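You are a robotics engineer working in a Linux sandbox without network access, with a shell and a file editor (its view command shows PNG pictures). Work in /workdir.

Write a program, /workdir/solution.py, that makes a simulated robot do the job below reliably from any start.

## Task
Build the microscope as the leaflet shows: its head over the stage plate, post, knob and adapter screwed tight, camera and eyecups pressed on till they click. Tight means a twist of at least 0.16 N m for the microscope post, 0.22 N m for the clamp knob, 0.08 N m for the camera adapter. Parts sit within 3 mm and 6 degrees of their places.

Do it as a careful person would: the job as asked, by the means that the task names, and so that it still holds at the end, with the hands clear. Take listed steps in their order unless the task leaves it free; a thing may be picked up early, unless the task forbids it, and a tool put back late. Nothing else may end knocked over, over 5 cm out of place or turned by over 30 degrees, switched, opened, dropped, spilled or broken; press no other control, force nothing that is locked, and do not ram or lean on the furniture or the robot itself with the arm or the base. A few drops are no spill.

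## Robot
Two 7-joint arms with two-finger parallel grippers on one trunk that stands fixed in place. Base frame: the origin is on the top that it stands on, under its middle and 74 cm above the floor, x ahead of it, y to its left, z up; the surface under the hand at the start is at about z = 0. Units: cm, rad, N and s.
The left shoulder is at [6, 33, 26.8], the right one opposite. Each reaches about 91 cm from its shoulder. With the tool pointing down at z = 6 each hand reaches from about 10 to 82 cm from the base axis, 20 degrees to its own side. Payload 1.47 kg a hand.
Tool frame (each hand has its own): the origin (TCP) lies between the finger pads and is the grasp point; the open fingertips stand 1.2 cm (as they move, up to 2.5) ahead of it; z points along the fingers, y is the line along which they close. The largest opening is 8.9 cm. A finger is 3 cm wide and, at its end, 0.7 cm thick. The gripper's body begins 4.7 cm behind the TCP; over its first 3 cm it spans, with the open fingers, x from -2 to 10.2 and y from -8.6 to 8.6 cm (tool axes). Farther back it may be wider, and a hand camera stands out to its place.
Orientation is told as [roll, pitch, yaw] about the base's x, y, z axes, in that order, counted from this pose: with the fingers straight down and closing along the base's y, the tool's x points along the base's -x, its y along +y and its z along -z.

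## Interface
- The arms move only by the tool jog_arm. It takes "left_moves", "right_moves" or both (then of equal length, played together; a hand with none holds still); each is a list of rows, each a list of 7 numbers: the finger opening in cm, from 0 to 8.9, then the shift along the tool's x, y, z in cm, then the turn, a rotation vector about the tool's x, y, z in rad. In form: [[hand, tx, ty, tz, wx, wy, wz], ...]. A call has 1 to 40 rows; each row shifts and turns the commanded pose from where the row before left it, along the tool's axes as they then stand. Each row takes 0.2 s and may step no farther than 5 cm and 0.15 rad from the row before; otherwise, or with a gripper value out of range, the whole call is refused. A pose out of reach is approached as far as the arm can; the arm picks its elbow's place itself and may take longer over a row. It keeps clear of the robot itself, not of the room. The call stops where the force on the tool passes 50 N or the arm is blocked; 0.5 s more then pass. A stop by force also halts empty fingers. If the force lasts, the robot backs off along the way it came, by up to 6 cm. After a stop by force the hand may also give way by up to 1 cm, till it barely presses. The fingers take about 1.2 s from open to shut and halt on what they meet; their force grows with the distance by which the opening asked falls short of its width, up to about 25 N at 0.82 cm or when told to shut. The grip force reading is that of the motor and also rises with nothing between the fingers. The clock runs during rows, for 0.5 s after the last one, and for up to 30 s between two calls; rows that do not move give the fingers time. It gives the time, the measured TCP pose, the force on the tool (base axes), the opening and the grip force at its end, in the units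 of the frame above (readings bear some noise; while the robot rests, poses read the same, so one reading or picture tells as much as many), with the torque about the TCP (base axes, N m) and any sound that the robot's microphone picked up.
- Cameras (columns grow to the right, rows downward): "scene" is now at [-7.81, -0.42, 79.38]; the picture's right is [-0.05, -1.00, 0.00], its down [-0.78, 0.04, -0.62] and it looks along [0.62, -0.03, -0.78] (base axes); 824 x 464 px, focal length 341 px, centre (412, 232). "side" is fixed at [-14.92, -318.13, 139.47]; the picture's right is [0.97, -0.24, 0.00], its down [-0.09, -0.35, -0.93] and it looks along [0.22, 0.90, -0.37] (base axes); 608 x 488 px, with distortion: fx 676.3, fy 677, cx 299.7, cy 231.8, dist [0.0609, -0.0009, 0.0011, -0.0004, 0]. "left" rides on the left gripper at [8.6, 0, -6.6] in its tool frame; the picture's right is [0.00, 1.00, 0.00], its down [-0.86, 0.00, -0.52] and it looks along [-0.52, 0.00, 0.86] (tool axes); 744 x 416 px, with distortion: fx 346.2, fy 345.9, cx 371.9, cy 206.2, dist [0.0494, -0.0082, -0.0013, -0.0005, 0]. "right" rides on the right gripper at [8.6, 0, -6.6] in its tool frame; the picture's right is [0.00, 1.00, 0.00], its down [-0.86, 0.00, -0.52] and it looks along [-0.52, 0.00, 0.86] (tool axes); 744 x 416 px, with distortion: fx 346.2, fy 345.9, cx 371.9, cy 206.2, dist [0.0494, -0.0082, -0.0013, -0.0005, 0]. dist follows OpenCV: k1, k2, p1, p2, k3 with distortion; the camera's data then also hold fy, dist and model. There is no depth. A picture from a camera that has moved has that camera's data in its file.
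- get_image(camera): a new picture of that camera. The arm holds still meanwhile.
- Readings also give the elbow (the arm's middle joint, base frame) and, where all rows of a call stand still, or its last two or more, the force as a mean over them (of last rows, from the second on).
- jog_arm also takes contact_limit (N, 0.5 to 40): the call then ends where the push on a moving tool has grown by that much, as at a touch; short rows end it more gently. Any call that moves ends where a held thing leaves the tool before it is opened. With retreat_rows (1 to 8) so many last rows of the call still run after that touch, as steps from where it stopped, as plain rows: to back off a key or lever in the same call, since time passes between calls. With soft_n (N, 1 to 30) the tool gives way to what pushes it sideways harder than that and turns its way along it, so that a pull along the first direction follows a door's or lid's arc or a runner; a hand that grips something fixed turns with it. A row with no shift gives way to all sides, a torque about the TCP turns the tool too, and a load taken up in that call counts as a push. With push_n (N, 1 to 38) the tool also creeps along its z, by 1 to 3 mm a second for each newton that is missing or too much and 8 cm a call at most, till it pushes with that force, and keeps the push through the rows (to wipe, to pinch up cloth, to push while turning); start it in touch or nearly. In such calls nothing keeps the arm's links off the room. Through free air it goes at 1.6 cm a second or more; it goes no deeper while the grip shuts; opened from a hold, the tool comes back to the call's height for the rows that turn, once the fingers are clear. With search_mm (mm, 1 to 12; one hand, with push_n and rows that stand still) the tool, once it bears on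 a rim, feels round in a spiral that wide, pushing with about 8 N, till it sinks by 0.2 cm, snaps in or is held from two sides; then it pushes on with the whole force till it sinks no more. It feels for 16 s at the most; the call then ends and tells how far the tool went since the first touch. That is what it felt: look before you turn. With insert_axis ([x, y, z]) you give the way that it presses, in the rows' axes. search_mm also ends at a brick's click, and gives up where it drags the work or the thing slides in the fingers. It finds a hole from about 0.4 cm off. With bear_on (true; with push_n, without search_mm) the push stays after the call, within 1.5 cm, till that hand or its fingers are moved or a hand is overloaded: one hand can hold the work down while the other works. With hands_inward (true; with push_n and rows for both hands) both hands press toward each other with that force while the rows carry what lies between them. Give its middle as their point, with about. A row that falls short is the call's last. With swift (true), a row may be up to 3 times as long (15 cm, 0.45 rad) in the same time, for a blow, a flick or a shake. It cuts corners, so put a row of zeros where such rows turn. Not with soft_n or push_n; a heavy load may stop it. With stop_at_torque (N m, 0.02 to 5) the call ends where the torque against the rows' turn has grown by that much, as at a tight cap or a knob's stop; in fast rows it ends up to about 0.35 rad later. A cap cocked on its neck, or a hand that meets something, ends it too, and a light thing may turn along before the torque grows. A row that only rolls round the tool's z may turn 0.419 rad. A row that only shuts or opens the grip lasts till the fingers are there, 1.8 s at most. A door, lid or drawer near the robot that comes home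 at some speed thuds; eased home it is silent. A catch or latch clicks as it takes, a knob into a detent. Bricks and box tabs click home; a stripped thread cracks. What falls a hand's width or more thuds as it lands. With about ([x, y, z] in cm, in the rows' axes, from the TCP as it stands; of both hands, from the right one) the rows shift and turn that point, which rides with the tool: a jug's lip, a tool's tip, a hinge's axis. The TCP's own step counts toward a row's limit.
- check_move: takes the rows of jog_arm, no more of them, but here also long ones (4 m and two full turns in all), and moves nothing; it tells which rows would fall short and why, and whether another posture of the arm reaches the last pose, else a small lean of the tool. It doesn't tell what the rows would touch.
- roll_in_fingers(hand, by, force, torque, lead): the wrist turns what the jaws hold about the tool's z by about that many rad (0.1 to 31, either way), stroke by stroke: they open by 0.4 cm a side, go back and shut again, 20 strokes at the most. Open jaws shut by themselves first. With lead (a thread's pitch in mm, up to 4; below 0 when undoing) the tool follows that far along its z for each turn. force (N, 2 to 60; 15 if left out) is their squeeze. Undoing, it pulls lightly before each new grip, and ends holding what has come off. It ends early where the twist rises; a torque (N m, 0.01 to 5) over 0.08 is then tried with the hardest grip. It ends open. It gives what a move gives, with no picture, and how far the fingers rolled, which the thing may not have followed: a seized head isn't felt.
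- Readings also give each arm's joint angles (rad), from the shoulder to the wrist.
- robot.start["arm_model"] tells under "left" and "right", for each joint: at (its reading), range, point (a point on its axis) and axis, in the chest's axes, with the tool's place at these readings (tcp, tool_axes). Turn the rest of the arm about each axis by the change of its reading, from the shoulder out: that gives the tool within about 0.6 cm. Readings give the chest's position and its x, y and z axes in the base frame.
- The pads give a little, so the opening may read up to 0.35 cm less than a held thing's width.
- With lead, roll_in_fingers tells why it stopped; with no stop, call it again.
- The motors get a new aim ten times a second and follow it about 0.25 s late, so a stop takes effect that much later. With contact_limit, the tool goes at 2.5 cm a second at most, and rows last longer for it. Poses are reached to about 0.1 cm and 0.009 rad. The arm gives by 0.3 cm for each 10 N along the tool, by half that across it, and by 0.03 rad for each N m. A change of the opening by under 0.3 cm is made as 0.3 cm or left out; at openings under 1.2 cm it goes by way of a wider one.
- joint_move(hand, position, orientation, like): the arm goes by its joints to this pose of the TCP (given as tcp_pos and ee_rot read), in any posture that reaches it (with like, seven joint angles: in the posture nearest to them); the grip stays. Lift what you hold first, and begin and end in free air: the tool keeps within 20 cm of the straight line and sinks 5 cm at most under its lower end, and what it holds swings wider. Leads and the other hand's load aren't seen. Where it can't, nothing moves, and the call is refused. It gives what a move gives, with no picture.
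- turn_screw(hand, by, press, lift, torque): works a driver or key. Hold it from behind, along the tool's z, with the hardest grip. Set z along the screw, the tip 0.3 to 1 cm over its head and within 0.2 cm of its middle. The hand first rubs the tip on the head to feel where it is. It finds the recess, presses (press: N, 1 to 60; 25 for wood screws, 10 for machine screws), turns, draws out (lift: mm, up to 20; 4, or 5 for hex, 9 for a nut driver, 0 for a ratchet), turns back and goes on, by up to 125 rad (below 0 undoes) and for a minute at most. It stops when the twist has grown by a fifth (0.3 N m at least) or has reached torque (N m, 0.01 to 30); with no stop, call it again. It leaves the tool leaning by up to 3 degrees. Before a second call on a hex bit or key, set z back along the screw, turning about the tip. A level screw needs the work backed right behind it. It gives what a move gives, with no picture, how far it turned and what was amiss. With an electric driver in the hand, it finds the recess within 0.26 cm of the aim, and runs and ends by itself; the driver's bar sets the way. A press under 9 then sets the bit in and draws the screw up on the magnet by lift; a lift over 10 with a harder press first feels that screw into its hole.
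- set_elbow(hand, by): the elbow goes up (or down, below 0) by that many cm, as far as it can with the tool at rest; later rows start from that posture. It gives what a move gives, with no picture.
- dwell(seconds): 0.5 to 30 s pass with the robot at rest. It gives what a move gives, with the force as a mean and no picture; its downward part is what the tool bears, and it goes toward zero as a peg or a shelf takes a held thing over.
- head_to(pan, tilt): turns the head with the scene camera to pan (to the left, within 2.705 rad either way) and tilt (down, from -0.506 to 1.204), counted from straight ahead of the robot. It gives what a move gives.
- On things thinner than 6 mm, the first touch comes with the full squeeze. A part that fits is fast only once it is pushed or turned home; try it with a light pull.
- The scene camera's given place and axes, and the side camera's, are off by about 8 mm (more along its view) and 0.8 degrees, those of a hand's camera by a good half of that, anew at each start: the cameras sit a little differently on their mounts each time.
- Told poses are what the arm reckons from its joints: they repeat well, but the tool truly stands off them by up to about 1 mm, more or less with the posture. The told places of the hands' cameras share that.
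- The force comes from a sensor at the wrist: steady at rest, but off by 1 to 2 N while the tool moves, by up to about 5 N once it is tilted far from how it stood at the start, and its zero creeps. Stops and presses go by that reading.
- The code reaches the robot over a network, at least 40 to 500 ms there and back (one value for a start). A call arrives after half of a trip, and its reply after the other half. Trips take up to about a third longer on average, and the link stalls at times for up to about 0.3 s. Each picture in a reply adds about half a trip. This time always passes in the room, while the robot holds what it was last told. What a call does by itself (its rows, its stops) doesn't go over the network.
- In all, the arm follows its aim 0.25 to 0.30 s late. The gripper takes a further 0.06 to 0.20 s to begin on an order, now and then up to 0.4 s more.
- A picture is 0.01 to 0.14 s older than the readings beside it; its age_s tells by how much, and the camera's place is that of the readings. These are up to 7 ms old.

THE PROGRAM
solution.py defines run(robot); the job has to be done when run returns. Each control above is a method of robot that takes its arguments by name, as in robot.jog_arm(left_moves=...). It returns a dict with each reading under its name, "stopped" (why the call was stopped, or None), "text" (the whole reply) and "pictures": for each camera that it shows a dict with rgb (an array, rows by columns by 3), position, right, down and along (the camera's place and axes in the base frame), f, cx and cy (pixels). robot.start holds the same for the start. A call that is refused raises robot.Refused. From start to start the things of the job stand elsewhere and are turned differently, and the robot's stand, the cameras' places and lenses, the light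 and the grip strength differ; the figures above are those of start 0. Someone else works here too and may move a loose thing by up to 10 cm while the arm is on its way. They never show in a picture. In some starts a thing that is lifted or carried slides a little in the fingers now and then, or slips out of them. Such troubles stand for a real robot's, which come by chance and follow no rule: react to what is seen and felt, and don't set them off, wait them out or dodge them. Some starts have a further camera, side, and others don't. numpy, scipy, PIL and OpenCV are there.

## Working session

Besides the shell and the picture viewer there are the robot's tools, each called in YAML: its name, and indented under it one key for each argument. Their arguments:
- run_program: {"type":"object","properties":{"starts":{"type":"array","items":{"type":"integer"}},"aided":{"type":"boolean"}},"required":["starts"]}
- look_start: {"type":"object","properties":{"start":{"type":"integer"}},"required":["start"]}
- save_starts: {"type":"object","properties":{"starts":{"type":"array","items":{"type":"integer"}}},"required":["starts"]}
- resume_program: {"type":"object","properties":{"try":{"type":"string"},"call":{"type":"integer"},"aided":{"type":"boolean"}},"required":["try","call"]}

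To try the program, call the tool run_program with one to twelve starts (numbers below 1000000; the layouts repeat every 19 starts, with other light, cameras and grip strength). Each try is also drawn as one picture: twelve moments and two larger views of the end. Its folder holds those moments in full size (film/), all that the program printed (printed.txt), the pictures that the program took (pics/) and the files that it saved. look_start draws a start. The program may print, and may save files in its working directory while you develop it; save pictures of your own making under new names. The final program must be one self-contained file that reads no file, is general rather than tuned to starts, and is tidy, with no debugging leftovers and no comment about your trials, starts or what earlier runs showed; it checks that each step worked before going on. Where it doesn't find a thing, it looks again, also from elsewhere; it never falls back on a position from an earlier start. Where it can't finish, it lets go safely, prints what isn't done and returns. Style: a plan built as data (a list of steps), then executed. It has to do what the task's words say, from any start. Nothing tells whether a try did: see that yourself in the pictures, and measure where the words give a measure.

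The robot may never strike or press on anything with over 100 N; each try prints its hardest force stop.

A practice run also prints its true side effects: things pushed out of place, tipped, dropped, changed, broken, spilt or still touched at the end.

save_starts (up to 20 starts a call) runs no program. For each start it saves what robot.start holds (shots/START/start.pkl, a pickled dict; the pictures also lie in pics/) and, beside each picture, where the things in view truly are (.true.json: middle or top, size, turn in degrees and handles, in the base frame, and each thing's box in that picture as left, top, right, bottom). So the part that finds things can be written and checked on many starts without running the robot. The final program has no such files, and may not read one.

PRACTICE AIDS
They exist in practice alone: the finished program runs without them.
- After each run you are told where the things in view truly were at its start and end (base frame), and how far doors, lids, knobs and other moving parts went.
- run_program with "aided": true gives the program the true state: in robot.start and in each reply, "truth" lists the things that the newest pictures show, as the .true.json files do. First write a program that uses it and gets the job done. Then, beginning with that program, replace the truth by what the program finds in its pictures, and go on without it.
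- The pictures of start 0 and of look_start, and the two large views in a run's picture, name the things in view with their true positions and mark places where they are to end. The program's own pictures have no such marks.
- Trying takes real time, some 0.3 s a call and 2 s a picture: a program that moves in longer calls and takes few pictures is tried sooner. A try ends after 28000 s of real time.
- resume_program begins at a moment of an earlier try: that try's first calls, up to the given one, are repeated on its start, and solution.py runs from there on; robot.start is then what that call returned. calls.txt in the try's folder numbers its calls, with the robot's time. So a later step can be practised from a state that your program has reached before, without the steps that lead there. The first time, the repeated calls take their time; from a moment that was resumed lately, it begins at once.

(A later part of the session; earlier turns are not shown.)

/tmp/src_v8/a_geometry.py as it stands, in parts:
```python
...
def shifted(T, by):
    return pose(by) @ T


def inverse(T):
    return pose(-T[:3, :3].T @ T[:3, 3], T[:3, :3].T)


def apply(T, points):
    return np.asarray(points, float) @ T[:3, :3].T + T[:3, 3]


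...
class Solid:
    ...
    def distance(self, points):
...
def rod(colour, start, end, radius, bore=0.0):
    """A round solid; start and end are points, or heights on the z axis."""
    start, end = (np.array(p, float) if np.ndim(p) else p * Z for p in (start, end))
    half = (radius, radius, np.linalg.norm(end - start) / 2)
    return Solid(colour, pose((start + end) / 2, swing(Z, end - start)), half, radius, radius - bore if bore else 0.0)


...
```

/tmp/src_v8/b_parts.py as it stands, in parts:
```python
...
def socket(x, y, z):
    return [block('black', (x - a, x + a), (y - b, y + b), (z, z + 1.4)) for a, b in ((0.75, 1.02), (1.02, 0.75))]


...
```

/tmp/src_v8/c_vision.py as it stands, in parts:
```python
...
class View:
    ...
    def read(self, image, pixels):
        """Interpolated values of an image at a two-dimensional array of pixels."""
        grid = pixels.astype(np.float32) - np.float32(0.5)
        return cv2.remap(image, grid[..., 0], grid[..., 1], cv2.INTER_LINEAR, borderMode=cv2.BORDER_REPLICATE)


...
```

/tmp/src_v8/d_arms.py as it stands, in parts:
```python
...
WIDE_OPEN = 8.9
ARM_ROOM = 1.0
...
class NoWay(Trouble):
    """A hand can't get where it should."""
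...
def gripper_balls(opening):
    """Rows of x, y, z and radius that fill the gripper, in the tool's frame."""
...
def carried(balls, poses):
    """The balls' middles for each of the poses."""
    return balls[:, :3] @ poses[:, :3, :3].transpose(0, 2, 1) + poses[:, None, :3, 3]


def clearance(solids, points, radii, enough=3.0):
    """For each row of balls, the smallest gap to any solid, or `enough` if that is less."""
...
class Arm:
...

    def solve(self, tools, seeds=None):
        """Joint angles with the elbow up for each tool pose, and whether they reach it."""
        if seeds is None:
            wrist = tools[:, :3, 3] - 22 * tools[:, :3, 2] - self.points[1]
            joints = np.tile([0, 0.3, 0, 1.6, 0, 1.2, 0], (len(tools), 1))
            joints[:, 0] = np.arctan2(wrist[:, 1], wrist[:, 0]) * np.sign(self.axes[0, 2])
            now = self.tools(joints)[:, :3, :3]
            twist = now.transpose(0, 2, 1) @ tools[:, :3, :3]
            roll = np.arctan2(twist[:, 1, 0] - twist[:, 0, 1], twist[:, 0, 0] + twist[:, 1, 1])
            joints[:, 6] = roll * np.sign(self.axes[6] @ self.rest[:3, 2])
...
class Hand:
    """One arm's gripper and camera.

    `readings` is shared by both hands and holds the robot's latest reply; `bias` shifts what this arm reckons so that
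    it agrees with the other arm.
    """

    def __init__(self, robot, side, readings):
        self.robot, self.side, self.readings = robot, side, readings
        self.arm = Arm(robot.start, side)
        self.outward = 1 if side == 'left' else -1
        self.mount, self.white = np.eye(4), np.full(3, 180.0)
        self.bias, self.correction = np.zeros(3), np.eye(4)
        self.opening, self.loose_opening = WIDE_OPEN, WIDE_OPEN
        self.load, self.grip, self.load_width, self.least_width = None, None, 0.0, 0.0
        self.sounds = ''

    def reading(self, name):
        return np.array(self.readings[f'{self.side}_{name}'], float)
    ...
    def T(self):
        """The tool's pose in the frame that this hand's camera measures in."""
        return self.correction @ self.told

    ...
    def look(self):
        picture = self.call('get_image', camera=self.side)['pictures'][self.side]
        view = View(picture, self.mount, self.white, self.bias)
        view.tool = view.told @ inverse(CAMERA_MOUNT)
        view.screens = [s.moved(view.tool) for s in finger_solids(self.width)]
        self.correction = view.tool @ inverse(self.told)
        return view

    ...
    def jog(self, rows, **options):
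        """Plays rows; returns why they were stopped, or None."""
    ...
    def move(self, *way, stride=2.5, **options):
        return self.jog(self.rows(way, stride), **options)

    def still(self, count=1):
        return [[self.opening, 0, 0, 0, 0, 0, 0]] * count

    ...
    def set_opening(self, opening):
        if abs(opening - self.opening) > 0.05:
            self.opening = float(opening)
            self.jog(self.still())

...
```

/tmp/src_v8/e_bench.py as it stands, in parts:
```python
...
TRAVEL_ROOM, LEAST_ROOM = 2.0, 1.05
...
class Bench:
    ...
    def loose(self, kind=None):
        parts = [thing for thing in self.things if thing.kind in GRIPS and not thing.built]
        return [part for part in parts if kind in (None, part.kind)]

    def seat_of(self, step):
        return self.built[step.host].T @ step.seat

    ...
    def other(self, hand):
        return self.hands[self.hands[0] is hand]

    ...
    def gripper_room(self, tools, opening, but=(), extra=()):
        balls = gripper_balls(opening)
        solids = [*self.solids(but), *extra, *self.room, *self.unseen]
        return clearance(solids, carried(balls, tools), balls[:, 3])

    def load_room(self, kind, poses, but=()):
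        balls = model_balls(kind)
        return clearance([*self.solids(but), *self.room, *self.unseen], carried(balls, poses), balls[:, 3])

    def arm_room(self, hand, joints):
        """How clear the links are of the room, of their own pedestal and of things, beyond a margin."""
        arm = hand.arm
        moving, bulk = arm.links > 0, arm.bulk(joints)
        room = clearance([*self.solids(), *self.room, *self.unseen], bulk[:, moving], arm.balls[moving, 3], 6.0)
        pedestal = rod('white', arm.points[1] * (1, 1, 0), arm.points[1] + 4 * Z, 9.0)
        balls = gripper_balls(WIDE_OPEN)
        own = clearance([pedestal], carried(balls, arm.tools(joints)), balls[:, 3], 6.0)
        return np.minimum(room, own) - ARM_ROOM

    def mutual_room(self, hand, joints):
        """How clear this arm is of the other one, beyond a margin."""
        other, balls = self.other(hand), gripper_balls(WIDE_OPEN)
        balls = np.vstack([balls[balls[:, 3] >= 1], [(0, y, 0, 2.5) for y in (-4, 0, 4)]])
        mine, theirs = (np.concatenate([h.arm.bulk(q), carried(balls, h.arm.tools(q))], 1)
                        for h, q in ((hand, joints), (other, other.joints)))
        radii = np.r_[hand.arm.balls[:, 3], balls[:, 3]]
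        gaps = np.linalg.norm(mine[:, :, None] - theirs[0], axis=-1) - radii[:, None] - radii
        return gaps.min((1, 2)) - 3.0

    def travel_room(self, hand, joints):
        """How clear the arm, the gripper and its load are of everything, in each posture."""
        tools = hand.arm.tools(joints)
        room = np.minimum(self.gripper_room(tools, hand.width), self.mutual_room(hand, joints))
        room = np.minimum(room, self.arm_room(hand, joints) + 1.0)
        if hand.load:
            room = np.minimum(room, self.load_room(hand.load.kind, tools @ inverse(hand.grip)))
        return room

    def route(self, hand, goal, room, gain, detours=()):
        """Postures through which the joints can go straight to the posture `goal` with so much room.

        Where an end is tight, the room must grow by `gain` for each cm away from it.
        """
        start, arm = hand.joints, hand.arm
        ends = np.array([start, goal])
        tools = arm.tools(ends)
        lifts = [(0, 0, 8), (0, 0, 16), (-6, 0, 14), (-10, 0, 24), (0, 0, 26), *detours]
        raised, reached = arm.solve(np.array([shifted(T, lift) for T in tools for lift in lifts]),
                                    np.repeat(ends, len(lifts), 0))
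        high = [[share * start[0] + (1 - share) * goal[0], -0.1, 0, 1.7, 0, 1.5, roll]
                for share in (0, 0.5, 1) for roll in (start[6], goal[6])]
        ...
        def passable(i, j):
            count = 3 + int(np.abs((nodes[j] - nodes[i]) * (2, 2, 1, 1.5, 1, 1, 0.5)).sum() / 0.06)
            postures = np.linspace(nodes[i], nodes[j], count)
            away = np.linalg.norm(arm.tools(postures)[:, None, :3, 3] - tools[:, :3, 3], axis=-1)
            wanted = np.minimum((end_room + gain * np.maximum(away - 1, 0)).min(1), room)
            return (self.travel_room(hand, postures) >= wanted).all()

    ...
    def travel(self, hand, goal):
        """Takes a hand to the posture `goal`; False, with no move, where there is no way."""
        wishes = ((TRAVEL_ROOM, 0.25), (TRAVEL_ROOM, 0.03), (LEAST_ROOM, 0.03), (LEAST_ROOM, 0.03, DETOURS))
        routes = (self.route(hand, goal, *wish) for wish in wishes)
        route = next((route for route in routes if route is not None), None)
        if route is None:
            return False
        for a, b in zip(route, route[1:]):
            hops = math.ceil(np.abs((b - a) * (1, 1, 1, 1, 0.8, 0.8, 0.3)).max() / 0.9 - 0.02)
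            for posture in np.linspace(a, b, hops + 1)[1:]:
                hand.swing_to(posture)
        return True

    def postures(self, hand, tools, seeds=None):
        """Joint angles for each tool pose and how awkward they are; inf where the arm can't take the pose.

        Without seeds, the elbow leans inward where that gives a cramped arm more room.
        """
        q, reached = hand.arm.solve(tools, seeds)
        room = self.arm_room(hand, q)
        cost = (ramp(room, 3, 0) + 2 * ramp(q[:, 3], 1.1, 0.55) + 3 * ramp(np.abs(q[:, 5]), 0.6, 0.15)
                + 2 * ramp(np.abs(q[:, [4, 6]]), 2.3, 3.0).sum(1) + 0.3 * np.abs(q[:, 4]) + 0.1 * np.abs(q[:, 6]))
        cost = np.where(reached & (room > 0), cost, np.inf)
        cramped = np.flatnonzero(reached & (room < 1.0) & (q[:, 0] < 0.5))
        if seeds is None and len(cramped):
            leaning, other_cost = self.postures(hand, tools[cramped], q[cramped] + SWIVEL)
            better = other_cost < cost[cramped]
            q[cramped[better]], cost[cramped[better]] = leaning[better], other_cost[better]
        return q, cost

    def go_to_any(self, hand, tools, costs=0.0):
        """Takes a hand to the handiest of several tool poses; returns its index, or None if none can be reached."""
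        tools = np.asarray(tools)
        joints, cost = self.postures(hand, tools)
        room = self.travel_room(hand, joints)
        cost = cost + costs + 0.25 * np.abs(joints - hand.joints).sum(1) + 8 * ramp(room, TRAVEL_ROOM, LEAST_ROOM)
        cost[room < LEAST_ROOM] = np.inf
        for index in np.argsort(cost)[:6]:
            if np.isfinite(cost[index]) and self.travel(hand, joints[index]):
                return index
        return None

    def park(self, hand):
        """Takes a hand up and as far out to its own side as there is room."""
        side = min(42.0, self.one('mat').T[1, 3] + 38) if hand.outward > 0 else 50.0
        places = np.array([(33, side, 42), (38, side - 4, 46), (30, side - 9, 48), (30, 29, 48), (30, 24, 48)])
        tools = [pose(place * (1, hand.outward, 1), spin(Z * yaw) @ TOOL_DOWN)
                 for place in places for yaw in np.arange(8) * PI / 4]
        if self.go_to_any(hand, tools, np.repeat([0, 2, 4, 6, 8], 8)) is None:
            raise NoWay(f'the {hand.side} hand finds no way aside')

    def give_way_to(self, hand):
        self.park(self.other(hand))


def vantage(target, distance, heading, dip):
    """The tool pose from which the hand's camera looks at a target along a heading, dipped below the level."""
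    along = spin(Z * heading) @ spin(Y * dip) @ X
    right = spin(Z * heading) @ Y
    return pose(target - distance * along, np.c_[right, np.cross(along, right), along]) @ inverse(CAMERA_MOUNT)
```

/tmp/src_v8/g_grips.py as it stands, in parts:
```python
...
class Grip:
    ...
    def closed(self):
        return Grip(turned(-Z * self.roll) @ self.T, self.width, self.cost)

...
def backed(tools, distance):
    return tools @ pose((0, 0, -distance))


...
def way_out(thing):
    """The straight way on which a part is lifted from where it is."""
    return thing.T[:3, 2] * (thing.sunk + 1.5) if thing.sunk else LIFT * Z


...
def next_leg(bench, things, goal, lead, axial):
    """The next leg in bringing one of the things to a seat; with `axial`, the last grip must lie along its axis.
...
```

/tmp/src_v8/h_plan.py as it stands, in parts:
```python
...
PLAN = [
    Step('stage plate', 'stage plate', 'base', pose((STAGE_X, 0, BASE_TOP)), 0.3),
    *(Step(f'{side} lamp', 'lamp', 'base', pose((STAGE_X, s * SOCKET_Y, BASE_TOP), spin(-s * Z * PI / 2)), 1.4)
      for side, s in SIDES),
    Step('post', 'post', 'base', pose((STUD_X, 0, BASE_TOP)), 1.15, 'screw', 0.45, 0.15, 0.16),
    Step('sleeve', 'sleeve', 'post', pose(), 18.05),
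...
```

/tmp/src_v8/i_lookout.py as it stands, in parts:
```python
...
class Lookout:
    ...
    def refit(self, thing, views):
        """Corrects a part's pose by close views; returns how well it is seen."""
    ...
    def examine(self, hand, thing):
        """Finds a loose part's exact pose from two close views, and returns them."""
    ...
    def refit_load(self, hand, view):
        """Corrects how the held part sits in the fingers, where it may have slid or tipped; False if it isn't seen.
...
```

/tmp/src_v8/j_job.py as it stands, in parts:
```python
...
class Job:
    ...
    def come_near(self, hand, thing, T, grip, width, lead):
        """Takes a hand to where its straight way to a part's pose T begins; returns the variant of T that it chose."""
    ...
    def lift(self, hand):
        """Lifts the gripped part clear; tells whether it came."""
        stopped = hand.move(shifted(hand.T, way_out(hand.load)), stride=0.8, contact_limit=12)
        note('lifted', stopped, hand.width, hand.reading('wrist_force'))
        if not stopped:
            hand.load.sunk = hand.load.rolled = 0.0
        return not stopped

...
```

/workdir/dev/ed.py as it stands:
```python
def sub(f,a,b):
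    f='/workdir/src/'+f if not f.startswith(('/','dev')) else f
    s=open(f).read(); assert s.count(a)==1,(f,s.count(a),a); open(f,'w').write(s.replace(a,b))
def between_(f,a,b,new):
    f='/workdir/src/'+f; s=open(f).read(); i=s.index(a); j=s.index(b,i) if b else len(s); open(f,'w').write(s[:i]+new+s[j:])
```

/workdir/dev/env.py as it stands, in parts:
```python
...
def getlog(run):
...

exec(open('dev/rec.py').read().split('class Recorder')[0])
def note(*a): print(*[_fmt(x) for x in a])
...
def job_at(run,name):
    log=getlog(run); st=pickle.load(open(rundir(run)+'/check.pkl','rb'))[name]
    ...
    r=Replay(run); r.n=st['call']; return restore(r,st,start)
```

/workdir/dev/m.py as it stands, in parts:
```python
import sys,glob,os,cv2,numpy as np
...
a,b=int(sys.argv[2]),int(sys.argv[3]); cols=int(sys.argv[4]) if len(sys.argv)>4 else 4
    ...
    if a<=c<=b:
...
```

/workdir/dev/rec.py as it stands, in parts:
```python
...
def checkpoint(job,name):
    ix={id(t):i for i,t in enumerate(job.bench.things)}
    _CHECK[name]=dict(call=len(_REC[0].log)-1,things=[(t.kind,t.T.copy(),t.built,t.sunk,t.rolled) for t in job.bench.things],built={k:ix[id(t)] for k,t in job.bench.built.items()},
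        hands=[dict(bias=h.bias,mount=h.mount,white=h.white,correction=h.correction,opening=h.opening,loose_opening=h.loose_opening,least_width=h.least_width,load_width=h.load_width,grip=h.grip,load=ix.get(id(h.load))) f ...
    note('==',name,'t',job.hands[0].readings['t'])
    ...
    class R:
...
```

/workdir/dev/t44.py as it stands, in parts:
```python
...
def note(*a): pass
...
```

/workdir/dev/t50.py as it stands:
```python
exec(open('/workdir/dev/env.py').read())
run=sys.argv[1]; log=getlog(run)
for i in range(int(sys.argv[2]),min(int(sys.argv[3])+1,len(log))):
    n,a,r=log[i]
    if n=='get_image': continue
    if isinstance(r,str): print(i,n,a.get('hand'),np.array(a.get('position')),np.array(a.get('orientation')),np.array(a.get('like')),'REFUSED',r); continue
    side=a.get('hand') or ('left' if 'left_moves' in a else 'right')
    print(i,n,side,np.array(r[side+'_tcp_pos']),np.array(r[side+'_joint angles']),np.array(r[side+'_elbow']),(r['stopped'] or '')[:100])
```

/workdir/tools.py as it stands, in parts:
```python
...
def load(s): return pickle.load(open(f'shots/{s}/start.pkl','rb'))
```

View /tmp/m.png

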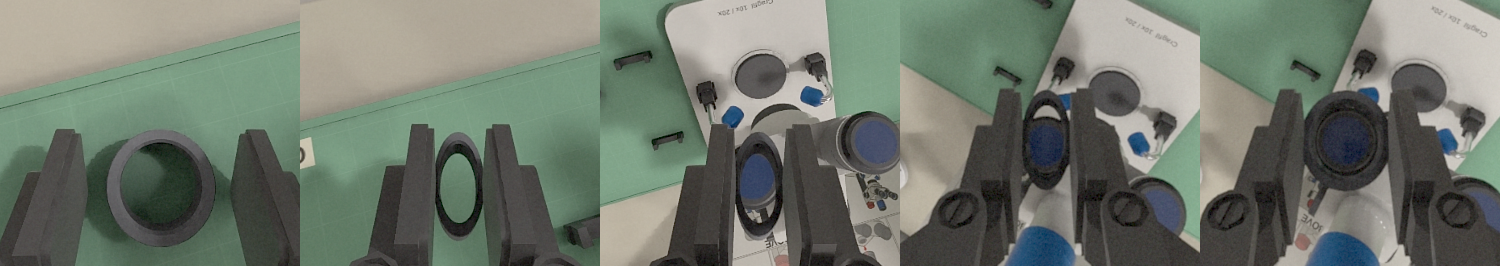

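```bash
cd /workdir && cat dev/resume.py dev/ed.py; ls dev/main_*; cat dev/main_resume.py; grep -n "def rod" -A12 src/a_geometry.py; grep -n "class Thing" -A40 src/*.py | cut -d- -f3- | head -50; grep -n "GIVE" src/*.py | cut -c1-170
```

```text
# usage: python3 dev/resume.py RUN CHECKPOINT [main file]; builds a solution.py that goes on from that checkpoint
from env import *
import base64,subprocess,zlib
run,name=sys.argv[1:3]; d=rundir(run)
state=pickle.load(open(d+'/check.pkl','rb'))[name]
start=pickle.load(open(d+'/log.pkl','rb'))[0][2]
if os.path.exists(d+'/origin.pkl'): start,offset=pickle.load(open(d+'/origin.pkl','rb'))
else: offset=0
log=pickle.load(open(d+'/log.pkl','rb'))
refused=sum(isinstance(r,str) for n,a,r in log[:state['call']+1])
call=state['call']+offset
blob=base64.b64encode(zlib.compress(pickle.dumps((state,{k:v for k,v in start.items() if k!='pictures'},call)))).decode()
body=open('dev/'+sys.argv[3]+'.py').read() if len(sys.argv)>3 else '''def go(job,name):
    for step in PLAN:
        if PLAN.index(step)>=[s.name for s in PLAN].index(name.replace(' hover','')):
            checkpoint(job,step.name); (job.install if isinstance(step,Step) else job.straighten)(step)
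    job.finish()
'''
open('dev/main_resume.py','w').write(f'''import base64,zlib,pickle
{body}
def run(robot):
    state,start,call=pickle.loads(zlib.decompress(base64.b64decode({blob!r})))
    pickle.dump((start,call),open('origin.pkl','wb'))
    go(restore(robot,state,start),{name!r})
''')
subprocess.run(['python3','build.py','main_resume','rec'])
print(os.path.basename(d),'call',call,'refused before',refused,'t',state['readings']['t'])
def sub(f,a,b):
    f='/workdir/src/'+f if not f.startswith(('/','dev')) else f
    s=open(f).read(); assert s.count(a)==1,(f,s.count(a),a); open(f,'w').write(s.replace(a,b))
def between_(f,a,b,new):
    f='/workdir/src/'+f; s=open(f).read(); i=s.index(a); j=s.index(b,i) if b else len(s); open(f,'w').write(s[:i]+new+s[j:])
dev/main_arm.py
dev/main_drop.py
dev/main_resume.py
dev/main_survey.py
import base64,zlib,pickle
def go(job,name):
    for step in PLAN:
        if PLAN.index(step)>=[s.name for s in PLAN].index(name.replace(' hover','')):
            checkpoint(job,step.name); (job.install if isinstance(step,Step) else job.straighten)(step)
    job.finish()

def run(robot):
    state,start,call=pickle.loads(zlib.decompress(base64.b64decode('eJztWgl4U8UWTtO9lK0FZClwRaAFSpuupGxzoS2XNlAVZKeUNLlpUtIkZqEUlH1TL48Wwir7JvAQQVERhRsRFBUBESmLIvsilLLIXsqbu8xN0ixE+fwe733e79PezD0z858z58zMOT8TA+ZRmSL2edMaQwUo5Fqtta9GTAWZ1Rpdgcmaa42JofyL5GYr1UhnKTKUxOUp9EYyrsiiNWvkRqO8xEqF5xlJhV5nMhstCrN1rpUKZCWtVLBOyYnMtcpE06zpfvnWGdZ+1hiZnyxAFjDdqg6hApXmEgPJdBKrpNa3ZnLf/Sm/rtacnJzsJ/Bh/ycTma35b6VPDH84eeSTJ5XgrSNTkx71yKJF/PMa2Dw+eV8WzrcDJIe+N5qeuC3qckubyO1zA7hvd5WzMjAI9Ft4MTPGy5ebSKs6WB3GKKsOd1a1AQR/d3OTxwyoz5bvffVY92ZAsa/HkJK8Zl2zln5xr/XeLPxjrp2+xcvlloRUW9Y167px7Mi5GSda2s4lNXnTtrpF11GZOURhr5iuYh6UMvbJx1dGXHyKEhz4me7Bh6g0Y8wWI2nyqsBzbP1gLSlXaUmzV/y18hvVn76+Ehir5ptOvbebNjT8ucf5H9vQZefn5qhLUvErO+f4w3YA6mwNZORuJTav9ahxEj0+c9udJwfP0lOHpS8ZHt0BRG76cPTHfRNAWaM9Zxg9f/z04qxfF+h8WgBP3qMm5Uqv4MNyW15d+KASzKicZhZL14AfCnruKT80nP7M3y+/V+1svG7p7kHLpWvorP7LGlihXP2M+lJDvIoeKr9uaBiB2eLOYBETw4aBisuKh//+QgX2gvP17kDwdRJi93fJaYv7An4mgddzAz5UpVdYTJjcWORVg3mjF39Lwxkfl5h+yP2gAEgb7/yqYt+boO62hk0u7M/E51lnBJTUVtP92uyofxDKrZr5w8k30ktAYtQi2Y4QzOZ/dmt67U/epJe2LlG9P6SExu+mbFgB5eI22KZVHmvvqwZRSezjpEGQSUuSo72Hb/3cQ4UP4XQZ/ZpguyKjwOP5w3vvOZMPSiVrVsSfycQn5NX1u6RpSs/fcTTsPpQrTVI3U81S0T1PDUqndrW0FUaNOpd7Np+eufybNy5QKvD2dtO4W1BuSdxV/Ce12Ff4ieH74fODs/cY9Cbvru9p74n5YEvZrlOZHveeY1Xz6hqOe957Li/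o03mG0lfw4JaKfaAWrfoevrmhirW9Ql5EGuVe4Z9au+Dk0OpK0NpU9+fAtweAvrsX/15VYgUffDzy2DrsFTxm3ZZd+NhX6KXWq3MCIPxx3etmN107m95IpQxYVZWEL3rwabcPxlvpExf+WHh94WxwaXB6j/zHlWDlBnEfherSM0XuKJ0+/79i+ydzsi6V9kny1fY39nOOg/e8O6ODODybAV/LZJYXkJhBKzd7d/6N99qdr4TYFkrHnvxiflNwp3zB0snhBvpf3boV1K6XjZee+GXp+YvNaGtkbq9qKDdzezuy383XaPzmO8Frz7e0Dem+7taIcANYUL5ybfDt18DOf/eXXIdy01Y+VGdc8PNVh5/cxG4IWUIaNKTCuwIrRvxUyhj3wuKMqiY7ynaF5vaq9WajTNB99OaVI4J746j9bHATGSOXeTbmkPJiNqhqIS6rCI3GeXmab6cnqa6dZBRttKRqTkj15WfwIHWhN9x9ji+pxeBJatrhzW4Fn3S/Lr3fPiTjZTqvIip73NcZOGqvp3qw7x6UOzjvXuzvFSqwNjf7+DX/aJyXR+30cDD/yF0od7P78Rsrbz+T5wfLlXKDmTT+pWPrztWyNFktz8eWKeDEi1ktPB9b9Ta+uPXSbZ+d/8oi5llM4DFrfo1vunwXG7laeZHBK/joof2Llp2ZBm4dfkU3DU6Kq5bOv/HCMFq1XmKaGpGNNyO/Cxz9sJKefiK+aDU9DUyKxmL2Bq6i763bHBE67T49IST+TKL/Krrh234HBy4bCbbPuj/2ysNKsPzg7K9XfS72Ffxdftd0dJpJ3nBfKnvv3uGUOaDvkDrXN1ZX0msrTqd+XaoGvzQp2jcU3hVmnZvj1+FOJSDHDvq578A5oHnprD2tNq0HIw82zZn7YaytYbvZa9p8uJ5u3wQ7IJsiBxf7V3Ux3oVB8fPOXS1j/Z8BNxUEo1Vh8W72HGvOur3Q3Jtab7CcjI0AV+WDtrw/azwoHhgvjQ6W4ai9QVDO+/PgqYA393thQ8hcOsKvut2yc21wXp7m24Fi8ZL+w6Bc//frlJ0qfaZYLfWGe8r6i4u2wnkiPqz+aG9OPH3ueGT1l73n0FdHXhxZ+k0OjtqvPOq7oj48ffYd3Nh/i+JdWrng5ekDI6JxXh61A+2a5M5fPaoEpzJH3fjk4pW/jpukAvMtGq3ZCrM8dVOZnzpfFkaFakmVGWNjQFaHCjNqCtToZ111tixY3VMWpO4sC6TCFEwrxp5zslB1oiyAqsOd2RjaAWS1LVSgWq5Tsikjm0vma+Tusgn/aaytGnvSgtGBCizSW3TeLzSD87/cUQV9pHuLgdXHVkroL9YPKpi2ajh4v+r4hUfzKbC7+7JbeUYJOL339fjHUO707+NbfDl9KCjqe2H1wrjv6TWRv0Z2XTOcHh8caLk0dSi9oUIZztzugO6likXVh32yNRVYrNa4PTiRljdvMI8Kn8E+Bfi3AWPf23xBhbO9w2AqDVNns0av86rq0BOL9D9CaCPuW2c9CtLQy9cad986oACi04oLd23FYGmH6tmftdWAo4unllyFcoFXFN80CSGAKGpW+VSxjf6jZ++oV39SwHv11lbNvu1Fb3yvzbxDTHpWMf/I/d+P+KZqsN5A6jS6AiuBR3KHMFVbq9ebyDz0QR0Ir9EKuVZuhPm8ur5zRq9u6JrPp4dwA0Xi1ulQiqoFcziTOa9YozSr4TRB3PxUmFYvVwqttfjJAwqMGu+7SK/ToZ9Xw83vYGrR91tDcLqsb36fqngtEE3029Vtahm9MeV2B0kFoAvC7w5jTlhNrV9mTg/OAKKqy79M3rMUHCxt//ISiZbu/kJAx+CH6WBb2pP5zHjbJ5UNrlgRgvtktgAGvDXHwgTeei/RsP2rj0+l7gETxw2c9687W4FozOgT65e9zo6h/sCbloM2NbvH+PeXm9d9Kns0AGg7j5osny2lb4+bmfvemSNAfqjfOy2rB9DmNwZ/yPh30SfLC9qU5tLi8bo/7vy2A9xfjF2nVVJQf+4HG8GcXJAl6m9g4uqb8V1qvTPhY5+cQ/2JZ826sk8BrmGedgV4+NZVyd0TuQhQ7/SmGZrBZVLeVjWRoDfBhh4QI9v6pNkemC+y9+b96r3qb9TfpYdwv6I4n1UfJPAG3L1afYjAX+CcU/2jN72wO8OfBEELl7+rbb94yIv06LSPlu3bNRLgto71Bqw4S0+d2G1FRDFGn7ugXfTHk0p68VjN0dTHhbSoxbAN0XmT6G5bL+3bRI8EDyPXzC5+XAg+r6i76hH0yxX9RmAdbjfHfdLrWI6FpEKMpFzJ1vmYHTvYZNYbDCT0VirATI4xW6lAs3wUqbNSfmYYePPHsv2pcObYyDMrDHkw6WR2ewLPusZlFraWw2Pu7J4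9nMDxFawwycQ0lCbJPKPezArThnw28yPAD3UGBjSeayHwgIoytXHLiyRVjxUuNmrgLqDSG+GNnulh45ET9Lf8JQ69kFR9hx5mvfF1C9cFLNv+6tVpLbYT9OHZLCQCrBl7htjcYBxJ1WW7MLuHsKdEchNQEcInA2nkERDgM24yfq5CvUZnxuS6Ai3JaQ8ury4P62ZYQ4DDzAxwGnrJppCEtldK4AWI04yg19djtN5IgNvw7jl63zaovYHp9joJtzfWQtp8fTFnzXgWfEsC77SFFSHw7HXsPYqkarOHtLPx8Snc9LasID63zhQzSn9FUuGcuIP1RYItR6JleNDq0IWRPd6CtuSka5qfRjmXkHzR1ziPJ6kIxy4O9qc3I/vzZhdWBC4y18dpAaI4E1KR9m/uVoCfzmUJ6DO7WY0J+tSCWS//1kVJ0GY075Og1vDCv8JB4YdXxhx5fPsTmBB3ZD0QOilvJ2EN6PusH7cjbF0VnHVx2WLef+oo1KTJjEH7a9iT28mswgve+UdG3X5wfTl5+RgOLOsyN2qKoxfSaTQXOdL9ZEiOhOiYOiJmkOtiMTNz4WO1OXlJ+076vEkEuAbdcsyRangdNBst0PLorqaDtzmrczGAClKQOrORW088my862TCkXyAKwQCTZiwvxW9/9heUdpGUf4m8GC60nNud4AbDgJPBw12l1zOuY8gby40hRhWiEN7JmKOzsJ0f7BRqMuj5G2phB9jgjCwElTcacyOQhR2RTB1+TFCFZFogmXgoQ9gGTmRhFUrgL5l/YQLq6Ieyxta8gX0F0x6Z6c+Dwf8CmNomg1xBGjG+imkHlHmRm8y+bi25pXEAVAutWiiaoC0/AW+dZJEDIJEdkLBU7flVdrCOvSJsB9O7T00nknAtDmCaIwwdEKrGTmCcreMApj3qmNSnpt/ULdIojHqTAl5UMbbMbocka4vsg3RJQNMJkF5CSNoimWheXwTJg33aoo6p3Co4QLLXrOxYMmy8VaKReULRPAIWwcmFlwY+mQdcRNgbuYSVOyy9Rf8dLI5Lxda0HVz5OLfAdu9pu7+m9wSgT8JLYhOnpcI9eI/gysmqmkvlmP16Q5PsEljhyC7oBVQ7R7oCd4+Gd2ECT+HHtKNB5RMHF0YA2qBZ7ru4cDiSCUObjyDDIRlse8pS+bmEuCuSnJoO/FeQPNVpXJHULEa42Y8xFIopLj4jbH/CSx3nw2GIh/BO4vdWvNNHNVepvoMb8+yGHdQrGG8CYYAAF1CIZbO/1ACV6h6U3UwRvFndxxbLVdshZfErZ/dmP5dwT0CfUtFLyJ9cudqux0Sx3jgKMzP/RsALGHDTBcwrCEM39CJCNvQKRiSqKQ/ToFB4TOUV6ZWkls2DApgLOfsmlnMXKHD+XP97B46/QNDllKj/2aOtYV7x6oJVva0wOxQP6TDh9Ns3CPrzaxu3rz0wDF7x06uHl/2YQ9gCd9K9J3w/B962jPCySqLbny1En1HWbmYpNCD3QnJZTuLAJ182/A0iK/n5/Oop0aRnWXrjget1u350Ae7KmV/4rdbFe5N9OENzLfY8CVtPTMxSjcvzIAtRGph7NUKJzl1hz3S+hD7ls03M3J9j7hJ4+kd8VHUZBC/Sq8u53uIG7P2cwHv+wmeM3bjTlfvcoxV3n8elKfww0vrcddqXzxnoKpCCZonl8gOoZIB8jEa4hwveILzQNxyUAOf0IvXJdzbBayx7fw5y1hEczqYa9lmYR9DfQ+doNKMDQVec/GNG1Wetuc/l59tsvpjwgAAVk8ph+2OC3iG2tOkVto5bl6tdlEOjNoUQ4Nhc8xeF4x8S4Oh1Rcu3Q/253if67eyaWj8Z9u4gDs/aMYIATVPPXo1K78j1bs/9cJsDBJm0GiWXbbzFPfD+DXNGq3vr0Of4U4YKNev12jzHTIV2yVTQzL5kKsAFpWBf0gKjgsm6mEArnIz2insZr28b0zMBJp3V06d0HekPc82ogJ5TfzsAw0IZlPbz+TUEffAz6bv9ROMJ8McvNyQTXoK7u//3R/OL9+SShVO5cZ7jKCucZYcoxJDNe4h5+BzJn/e2jAf8inbhChDc51ZsLWIzYUtfwUdqVyZGXr3GfU7358sGSShIurzEtvj0uReCxkcWPB74egZZON+uoWuAAccAoyv3yXL3K24SYOfeo9LpQ2TOGtKriExpZXI59Ia3Q8WnRIcJcN3ExNJM7vOZ2XsDJunhmFfWDy7pdnwCAQ70vvxe84vvcs53ucdbnWRfr4dh3Lj9IsmuOgR9iKX+irne576zTYnQLYS9mZjsI3EOMPTD/mJ33cLlnIYouApXomPJ1Sz+3CqQhavtVhGCCiRtaC8ZkCgnaKepUasQVD4js1iEmp3Iyle6iki5DnMo5zzi/YI+jep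WQimKL83U7PEbX9UDh/gewoRUHMshsQUZmO1ptfpiTI6ZLUYdJs/XW8yYWU1izKYSbcLGYnoVd5ryFSfCFknBjS0FkFQ8Rz79uXFwf3ZTbkPYaqECYnO+hIlpdJgRjpGGxXAjM9RUOys1mRmH1QzT64RBMYWaOZ+VWH4JJjdhRRaFmvlbDP+Tm0aRyi6spEJfVARHgWIwMSExHRxeqyFNaCA4HQSn1ejIWKazSm6Eeuh1BcwPYaICvdlKRdUAmYLFsFZ8njDGMD9ZVGxbMakzYyaNDmJi0WmMJuYLBMGXCMvZs12o1BH0fq6ARrpom+Ss7QgNHFiuG4XBn1g+KTdCfQrkGl0spjdiGhPM17VKTGXUF2HmYj2EAM81t6pCUUZb5gt0X5PFCD/odaTVxSWk/wsukfocukRNjGnPIcY6Kg2cDfqQUa/Vkkqr8M89GHLDqB8FLzayICpQDf1MaaUCzGqL0tVDEp7HgKwJstP/ght3ev4MaWGST1eqa/ARsUhk7oxJ4iRhjvxWZ2xYckJcYmIslpgQJ0mBf1LjEqS5YQ6sFhSBvWIx9D/+owON4lWCY008iNhJks6YNE6aFuZKUDlgduRF2AFTU5JisY6SuKRUKfs3UZoKNYhLTOOaEySwGWonSYY/E+M6JXTKdSCj4AiMaCyW1CkuFf5JSY2TJOSGOTFQjHmS4tLg144JyXFJ8G9iWlxiCpLyZCAXosm7iCcT1SSSeBu54ZAYIyWEubJHcMyEuOSUZM5KCYnsX2knKWMlSXIaZ7Rk1kpJvJWSO9nV482UFpfE9EyCqkMzpUBD5oY5k0RO2KELSRNzHWgh+BXCkLCzSSSSRE69WLYP+zMBqRzrOA5szc0Nc+Z74FBwkOSkVEZGKk3ItRaK/Bzu3+7Y24wlfAqewlfL8M5x3KXVlb11vdALN3YP7K23Hh7YW29d3LC3L37D3Gh7u2dvBcU9sbfnmatopz4EXc4yh0MJ+jDDEz66RODiwQxre4ugP1/L1n+Y0g68cLb+lbAFwoz9wcmX3LC3Ypbm7EfgPY9xFCjex4/Lytyyt5nVHNlri+W0IPBuOK+qF/bWnS3ds7feunhib70ushv2Fi3AX2RvwT3eqvRPqI5yrTFTE5nAJP1MjSQBJv0Ma542GCb9XA4Hk35EQruwt3grPk+xpaNah+zE38DeuhRhnIsezw9727sJb4ZUvhgnVFT/HHtL8rHkkb0Var1CVZ+t9b4grkGYNhHzCfOr/bmpbJ1rIitshmS8EKbNxcxiDZrIzlXYAv6SjShsyXekUTLiTBl4BtOX4gsqwIVJ8R0MedoBzGABDDiOwKBivx1MTfZWACRD7G2nibxfNkZVbgGQF/aWBYS8iwMksgMSyvLRjpQXZx0H9lYA0+s2v1QCmNouS+WFveWsM3DiU8A0dbGOK3srQEpHJBx6wZuixRAgeWFvOUjZT7NPOxdXdmBMBSxe2FsBixfG1EfzNHIxjzssXtjbvxWLK3srQMpax/dqgLr7I75UgOSFvXUDaagdEtpo8bqOfCkLyYm9tW87JbzjtEDhjPZgOxov7C2HRmlzayD7vo7k7WgEztQe4gi6K3trR4JkXDlTDslg90g8cKYekHhhb31H8lSncUXiwt7abWNyJm0diFLX7c+VvWUR2QY8LbydiFIWkTv2VgDlhb0VQHlhbzlQqX8elCt7a48tfuXcsLcCJC/srY8rV9tl5RzZW89g3JzoXthbr2CE0PqHvf2Hvf2HvX1e2FsD2iuekb01ip979nacHeL/KXs71a6ha4D9X7C3s8TO7O1sIcNxMYvA3pbZrfJ3sreWvhrxDGvcfwBEn2ox')))
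    pickle.dump((start,call),open('origin.pkl','wb'))
    go(restore(robot,state,start),'camera')
182:def rod(colour, start, end, radius, bore=0.0):
183-    """A round solid; start and end are points, or heights on the z axis."""
184-    start, end = (np.array(p, float) if np.ndim(p) else p * Z for p in (start, end))
185-    half = (radius, radius, np.linalg.norm(end - start) / 2)
186-    return Solid(colour, pose((start + end) / 2, swing(Z, end - start)), half, radius, radius - bore if bore else 0.0)
187-
188-
189-def bend(colour, *knots):
190-    """Smooth round solids through knots in the xz plane, each given as x, z and radius."""
191-    solids = []
192-    for (x0, z0, r0), (x1, z1, r1) in zip(knots, knots[1:]):
193-        shape = rod(colour, (x0, 0, z0), (x1, 0, z1), (r0 + r1) / 2)
194-        solids.append(Solid(colour, shape.T, shape.half, shape.corner, 0.0, (r1 - r0) / (2 * shape.half[2]), True))
src/b_parts.py:60:class Thing:
    """A thing on the bench with its pose, as last seen.

    `sunk` is how far it must be drawn along its axis to be free, `rolled` how far it has been screwed on;
    `failed` lists the hands and grips that failed on it, and `dropped` tells whether it has ever left the fingers.
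    """
    kind: str
    T: np.ndarray
    built: bool = False
    sunk: float = 0.0
    rolled: float = 0.0
    failed: list = field(default_factory=list)
    dropped: bool = False

    @property
    def upset(self):
        """Whether it may lie in any way, and no longer as it was laid out."""
        return self.dropped or len(self.failed) > 1

    @property
    def doubted(self):
        """Whether a picture that fails to show it is reason to break off; after some failures, touch decides."""
        return not self.built and len(self.failed) < 3

    def solids(self):
        return [s.moved(self.T) for s in MODELS[self.kind]]

    def middle(self):
        points = hull_points(self.kind)
        return apply(self.T, (points.min(0) + points.max(0)) / 2)

src/g_grips.py:9:GIVE = {'eyecup': 1.7}
src/i_lookout.py:298:        return strength >= SEEN or thing.kind in GIVE
src/j_job.py:51:            if -0.6 - GIVE.get(thing.kind, 0) < hand.width - grip.width < 0.6:
src/j_job.py:54:                hand.least_width = hand.width - 0.6 - GIVE.get(thing.kind, 0) * bool(thing.sunk)
```

```bash
cd /workdir
python3 - <<'E'
exec(open('dev/ed.py').read())
sub('d_arms.py','''    def solve(self, tools, seeds=None):
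''','''    def berth(self, joints):
        """A few rods that hold the arm and its gripper in a posture, with room to spare."""
        frames, shoulder = self.frames(joints)[0], self.points[1]
        elbow, wrist = apply(frames[2], self.points[3]), apply(frames[4], self.points[4])
        tool = frames[6] @ self.rest
        return [rod('white', shoulder * (1, 1, 0), shoulder + 14 * Z, 14.5), rod('white', shoulder, elbow, 11.0),
                rod('white', elbow, wrist, 11.0), rod('white', apply(tool, -30 * Z), apply(tool, 5 * Z), 13.0)]

    def solve(self, tools, seeds=None):
''')
sub('d_arms.py','''    `readings` is shared by both hands and holds the robot's latest reply; `bias` shifts what this arm reckons so that
    it agrees with the other arm.
''','''    `readings` is shared by both hands and holds the robot's latest reply; `bias` shifts what this arm reckons so that
    it agrees with the other arm; `berth` is the room that the arm takes up when it is parked.
''')
sub('d_arms.py',"""        self.sounds = ''

    def reading""","""        self.sounds, self.berth = '', []

    def reading""")
between_('e_bench.py','    def arm_room(','    def mutual_room(','''    def arm_room(self, hand, joints, extra=()):
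        """How clear the links are of the room, of their own pedestal and of things, beyond a margin."""
        arm = hand.arm
        moving, bulk = arm.links > 0, arm.bulk(joints)
        solids = [*self.solids(), *self.room, *self.unseen, *extra]
        room = clearance(solids, bulk[:, moving], arm.balls[moving, 3], 6.0)
        pedestal = rod('white', arm.points[1] * (1, 1, 0), arm.points[1] + 4 * Z, 9.0)
        balls = gripper_balls(WIDE_OPEN)
        own = clearance([pedestal, *extra], carried(balls, arm.tools(joints)), balls[:, 3], 6.0)
        return np.minimum(room, own) - ARM_ROOM

''')
between_('e_bench.py','    def travel_room(','    def route(','''    def travel_room(self, hand, joints):
        """For each posture: how clear the arm is of the other one, and how clear its links, gripper and load are."""
        tools = hand.arm.tools(joints)
        rooms = [self.mutual_room(hand, joints), self.arm_room(hand, joints) + 1, self.gripper_room(tools, hand.width)]
        if hand.load:
            rooms.append(self.load_room(hand.load.kind, tools @ inverse(hand.grip)))
        return np.transpose(rooms)

''')
sub('e_bench.py','''        Where an end is tight, the room must grow by `gain` for each cm away from it.
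''','''        Where an end is tight, that room must grow by `gain` for each cm away from it.
''')
sub('e_bench.py','''            wanted = np.minimum((end_room + gain * np.maximum(away - 1, 0)).min(1), room)
''','''            wanted = np.minimum((end_room + gain * np.maximum(away[..., None] - 1, 0)).min(1), room)
''')
sub('e_bench.py','''        wishes = ((TRAVEL_ROOM, 0.25),''','''        if self.mutual_room(hand, goal)[0] < 0:
            return False
        wishes = ((TRAVEL_ROOM, 0.25),''')
sub('e_bench.py','''        room = self.arm_room(hand, q)
''','''        room = self.arm_room(hand, q, self.other(hand).berth)
''')
sub('e_bench.py','''        room = self.travel_room(hand, joints)
        cost = cost''','''        room = self.travel_room(hand, joints).min(1)
        cost = cost''')
sub('e_bench.py','''            raise NoWay(f'the {hand.side} hand finds no way aside')

    def give_way_to(self, hand):
        self.park(self.other(hand))
''','''            raise NoWay(f'the {hand.side} hand finds no way aside')
        hand.berth = hand.arm.berth(hand.joints)

    def give_way_to(self, hand):
        """Parks the other hand; if this one hinders that, it is parked first."""
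        try:
            self.park(self.other(hand))
        except NoWay:
            self.park(hand)
            self.park(self.other(hand))
''')
sub('dev/rec.py',"hands=[dict(bias=h.bias,","hands=[dict(parked=getattr(h,'_parked',None),bias=h.bias,")
sub('dev/rec.py',"hands=[dict(parked=getattr(h,'_parked',None),bias=h.bias,","hands=[dict(bias=h.bias,")
E
grep -n "travel_room\|arm_room" src/*.py | cut -c1-140
cat > dev/t52.py <<'E'
exec(open('/workdir/dev/env.py').read())
# does the berth hold the ball model?
job=job_at('34_118','right lamp'); log=getlog('34_118'); b=job.bench; L,R=job.hands
L.readings.update(log[140][2])
for h,q in ((R,R.joints),(L,np.array(log[138][2]['left_joint angles']))):
    S=h.arm.berth(q); g=gripper_balls(WIDE_OPEN); g=np.vstack([g[g[:,3]>=1],[(0,y,0,2.5) for y in(-4,0,4)]])
    P=np.vstack([h.arm.bulk(q)[0],carried(g,h.arm.tools(q))[0]]); r=np.r_[h.arm.balls[:,3],g[:,3]]; links=np.r_[h.arm.links,np.full(len(g),7)]
    d=np.min([s.distance(P) for s in S],0)+r
    print([(k,round(-d[links==k].max(),1)) for k in range(8) if (links==k).any()])
    print([np.round(s.T[:3,3]) for s in S])
    h.berth=S
for i in (141,143,147,149,151):
    L.readings.update(log[i][2]); print(i,b.mutual_room(L,L.joints),b.arm_room(L,L.joints,R.berth))
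E
python3 dev/t52.py
```

```text
src/e_bench.py:65:    def arm_room(self, hand, joints, extra=()):
src/e_bench.py:86:    def travel_room(self, hand, joints):
src/e_bench.py:89:        rooms = [self.mutual_room(hand, joints), self.arm_room(hand, joints) + 1, self.gripper_room(tools, hand.width)]
src/e_bench.py:108:        end_room = np.minimum(self.travel_room(hand, ends) - 0.3, room)
src/e_bench.py:117:            return (self.travel_room(hand, postures) >= wanted).all()
src/e_bench.py:155:        room = self.arm_room(hand, q, self.other(hand).berth)
src/e_bench.py:170:        room = self.travel_room(hand, joints).min(1)
[(0, np.float64(-1.5)), (1, np.float64(-0.6)), (2, np.float64(-5.5)), (3, np.float64(-3.3)), (4, np.float64(-1.1)), (5, np.float64(-0.3)), (7, np.float64(1.9))]
[array([  6., -33.,  20.]), array([  2., -31.,  41.]), array([ 12., -37.,  61.]), array([ 33., -50.,  54.])]
[(0, np.float64(-1.5)), (1, np.float64(-0.8)), (2, np.float64(-5.5)), (3, np.float64(-3.3)), (4, np.float64(-1.1)), (5, np.float64(-0.3)), (7, np.float64(1.9))]
[array([ 6., 33., 20.]), array([-0., 32., 40.]), array([10., 34., 60.]), array([33., 40., 54.])]
141 [2.16] [-1.22]
143 [7.05] [1.1]
147 [3.41] [0.77]
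149 [-0.47] [-3.71]
151 [-2.23] [-6.12]
```

```bash
cd /workdir && sed -i 's/A few rods that hold the arm and its gripper in a posture, with room to spare./A few thick rods around the arm and its gripper in a posture./' src/d_arms.py && cat > dev/cup.py <<'E'
def go(job,name):
    bench=job.bench; step=[s for s in PLAN if s.name=='left eyecup'][0]
    goal=bench.seat_of(step); things=bench.loose('eyecup')
    leg=next_leg(bench,things,goal,goal[:3,2]*step.lead,False); hand,thing=leg.hand,leg.thing
    views=job.lookout.examine(hand,thing)
    leg=next_leg(bench,[thing],goal,goal[:3,2]*step.lead,False); assert leg.hand is hand
    grip=leg.grip
    thing.T=job.come_near(hand,thing,thing.T,grip.T,grip.width,way_out(thing))
    view=hand.look(); job.lookout.refit(thing,[view,view,views[-1]]); tool=thing.T@grip.T
    hand.move(backed(tool,3.5),stride=1.0,contact_limit=6); hand.move(tool,stride=0.5,contact_limit=6)
    def st(tag): note(tag,hand.opening,hand.width,hand.reading('gripper_force'),hand.readings['stopped'])
    for o in (3.1,2.8,2.5,2.2):
        hand.set_opening(o); st('squeeze'); hand.jog(hand.still(10)); st('  later')
    hand.set_opening(4.5); hand.set_opening(2.6); st('grip')
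    hand.load,hand.grip,hand.load_width,hand.least_width=thing,grip.closed.T,grip.width,0
    job.lift(hand); hand.look(); st('lifted')
    T=job.come_near(hand,thing,leg.T,hand.grip,hand.load_width,goal[:3,2]*step.lead)
    hand.look(); st('lead')
    for o in (2.6,2.6,2.6,2.2,2.2,2.2,0,0,0):
        hand.set_opening(o); st('far')
        for d in (3.0,2.6,2.3,2.13,1.9):
            hand.move(shifted(T,T[:3,2]*d)@hand.grip,stride=0.8,contact_limit=4); st('  d %.2f'%d)
        view=hand.look(); g=hand.grip; w=hand.load_width; hand.load_width=0; job.lookout.refit_load(hand,view); hand.load_width=w
        hand.move(shifted(T,T[:3,2]*step.lead)@hand.grip,stride=0.8,contact_limit=4)
E
python3 dev/resume.py 34_123 'left eyecup' cup
```

```text
034_start123 call 517 refused before 0 t 1240.2
```

resume_program:
  try: "034_start123"
  call: 517
  aided: true

```text
start 123: the program ran to its end; ended at 1360 s after 91 calls; force stops 0; side effects: ms cup1 is still touched; picture: runs/035_start123/film.png
truly, at the start (base frame, cm): stage plate middle [33.1, 35.9, 0.8], turned -29.0 degrees; spot lamp middle [62.3, -3.3, 1.2], turned 87.0 degrees; spot lamp middle [62.2, -24.5, 1.3], turned -37.0 degrees; spacer sleeve middle [56.3, -15.8, 6.2], turned 87.0 degrees; focus arm middle [40.9, -13.5, 3.7], turned 90.0 degrees; microscope head middle [40.2, -24.2, 6.6], turned 90.0 degrees; eyepiece middle [36.5, 21.5, 3.2], turned 90.0 degrees; eyepiece middle [42.7, 20.2, 3.2], turned -42.0 degrees; microscope post middle [46.2, 15.2, 2.4], turned 90.0 degrees; clamp knob middle [64.9, 7.5, 1.0], turned 138.0 degrees; eyecup middle [49.7, 21.5, 1.5], turned 90.0 degrees; eyecup middle [56.5, 21.5, 1.5], turned 90.0 degrees; camera adapter middle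 [54.6, 40.2, 1.9], turned 163.0 degrees; microscope camera middle [37.3, 26.9, 2.6], turned 17.0 degrees; microscope leaflet middle [19.6, -5.6, 13.3], turned 89.0 degrees; microscope base middle [46.5, 2.0, 2.2], turned 90.0 degrees
truly, at the end (base frame, cm): stage plate middle [47.1, 2.0, 2.7], turned 68.0 degrees; spot lamp middle [47.1, 6.9, 6.1], turned -90.0 degrees; spot lamp middle [47.1, -3.0, 6.1], turned 90.0 degrees; spacer sleeve middle [38.7, 2.0, 7.8], turned 85.0 degrees; focus arm middle [43.5, 2.0, 16.3], turned 90.0 degrees; microscope head middle [49.2, 2.0, 17.0], turned 89.0 degrees; eyepiece middle [54.3, -1.2, 22.3], turned -143.0 degrees; eyepiece middle [54.4, 5.0, 22.3], turned 81.0 degrees; microscope post middle [38.7, 2.0, 11.4], turned 74.0 degrees; clamp knob middle [38.7, 2.0, 20.2], turned 114.0 degrees; eyecup middle [49.7, 21.5, 1.5], turned 90.0 degrees; eyecup middle [59.5, 4.8, 27.4], turned 90.0 degrees; camera adapter middle [47.0, 2.0, 21.8], turned -137.0 degrees; microscope camera middle [47.0, 2.0, 24.8], turned 3.0 degrees; microscope base middle [46.5, 2.0, 2.2], turned 90.0 degrees; work tray middle [46.5, 2.0, 1.1], turned 90.0 degrees
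cpu 8
```

```bash
cd /workdir && grep -v 'load fits' runs/035_start123/notes.txt | cut -c1-110 | awk '/  d /{printf "%s:%s ", $3,$5; next}{print}'
```

```text
[4] refit eyecup [ 0.07 -0.02 -0.14] up [-0.01 -0.    1.  ] 0.47
[9] refit eyecup [-0.01  0.09  0.02] up [-0.01  0.02  1.  ] 0.48
[12] squeeze 3.10 3.16 1.3 None
[13]   later 3.10 3.16 0.6 None
[14] squeeze 2.80 2.80 0.9 None
[15]   later 2.80 2.80 1.5 None
[16] squeeze 2.50 2.55 2.1 None
[17]   later 2.50 2.55 2.7 None
[18] squeeze 2.20 1.99 7.2 None
[19]   later 2.20 2.32 4.2 None
[21] grip 2.60 2.69 1.8 None
[22] lifted None 2.69 [ 0.3 -0.5 -0.8]
[23] lifted 2.60 2.69 2.2 None
[26] lead 2.60 2.69 1.9 None
[26] far 2.60 2.69 1.9 None
3.00:2.69 2.60:2.69 2.30:3.08 2.13:3.33 1.90:3.33 [32] load eyecup [0.11 0.03 0.16] [-0.   -0.02  0.  ] sight -0.15 0.42
[33] far 2.60 3.33 20.4 None
3.00:3.33 2.60:3.33 2.30:3.33 2.13:3.33 1.90:3.33 [39] load eyecup [-0.    0.01 -0.  ] [0. 0. 0.] sight -0.13 0.44
[40] far 2.60 3.33 20.3 None
3.00:3.33 2.60:3.33 2.30:3.33 2.13:3.33 1.90:3.33 [46] load eyecup [0.   0.01 0.  ] [-0. -0. -0.] sight -0.14 0.41
[48] far 2.20 3.33 25.5 None
3.00:3.33 2.60:3.33 2.30:3.33 2.13:3.33 1.90:3.33 [54] load eyecup [ 0. -0.  0.] [ 0. -0.  0.] sight -0.13 0.41
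[55] far 2.20 3.33 25.7 None
3.00:3.33 2.60:3.33 2.30:3.33 2.13:3.33 1.90:3.33 [61] load eyecup [-0.  0. -0.] [0. 0. 0.] sight -0.13 0.41
[62] far 2.20 3.33 25.8 None
3.00:3.33 2.60:3.33 2.30:3.33 2.13:3.33 1.90:3.33 [68] load eyecup [0. 0. 0.] [ 0. -0.  0.] sight -0.13 0.41
[70] far 0.00 3.33 25.8 None
3.00:3.33 2.60:3.33 2.30:3.33 2.13:3.33 1.90:3.33 [76] load eyecup [0. 0. 0.] [ 0. -0.  0.] sight -0.13 0.43
[77] far 0.00 3.33 25.8 None
3.00:3.33 2.60:3.33 2.30:3.33 2.13:3.33 1.90:3.33 [83] load eyecup [0.   0.   0.01] [ 0. -0. -0.] sight -0.14 0.44
[84] far 0.00 3.33 25.7 None
3.00:3.33 2.60:3.33 2.30:3.33 2.13:3.33 1.90:3.33 [90] load eyecup [-0.  0. -0.] [ 0.  0. -0.] sight -0.14 0.40
```

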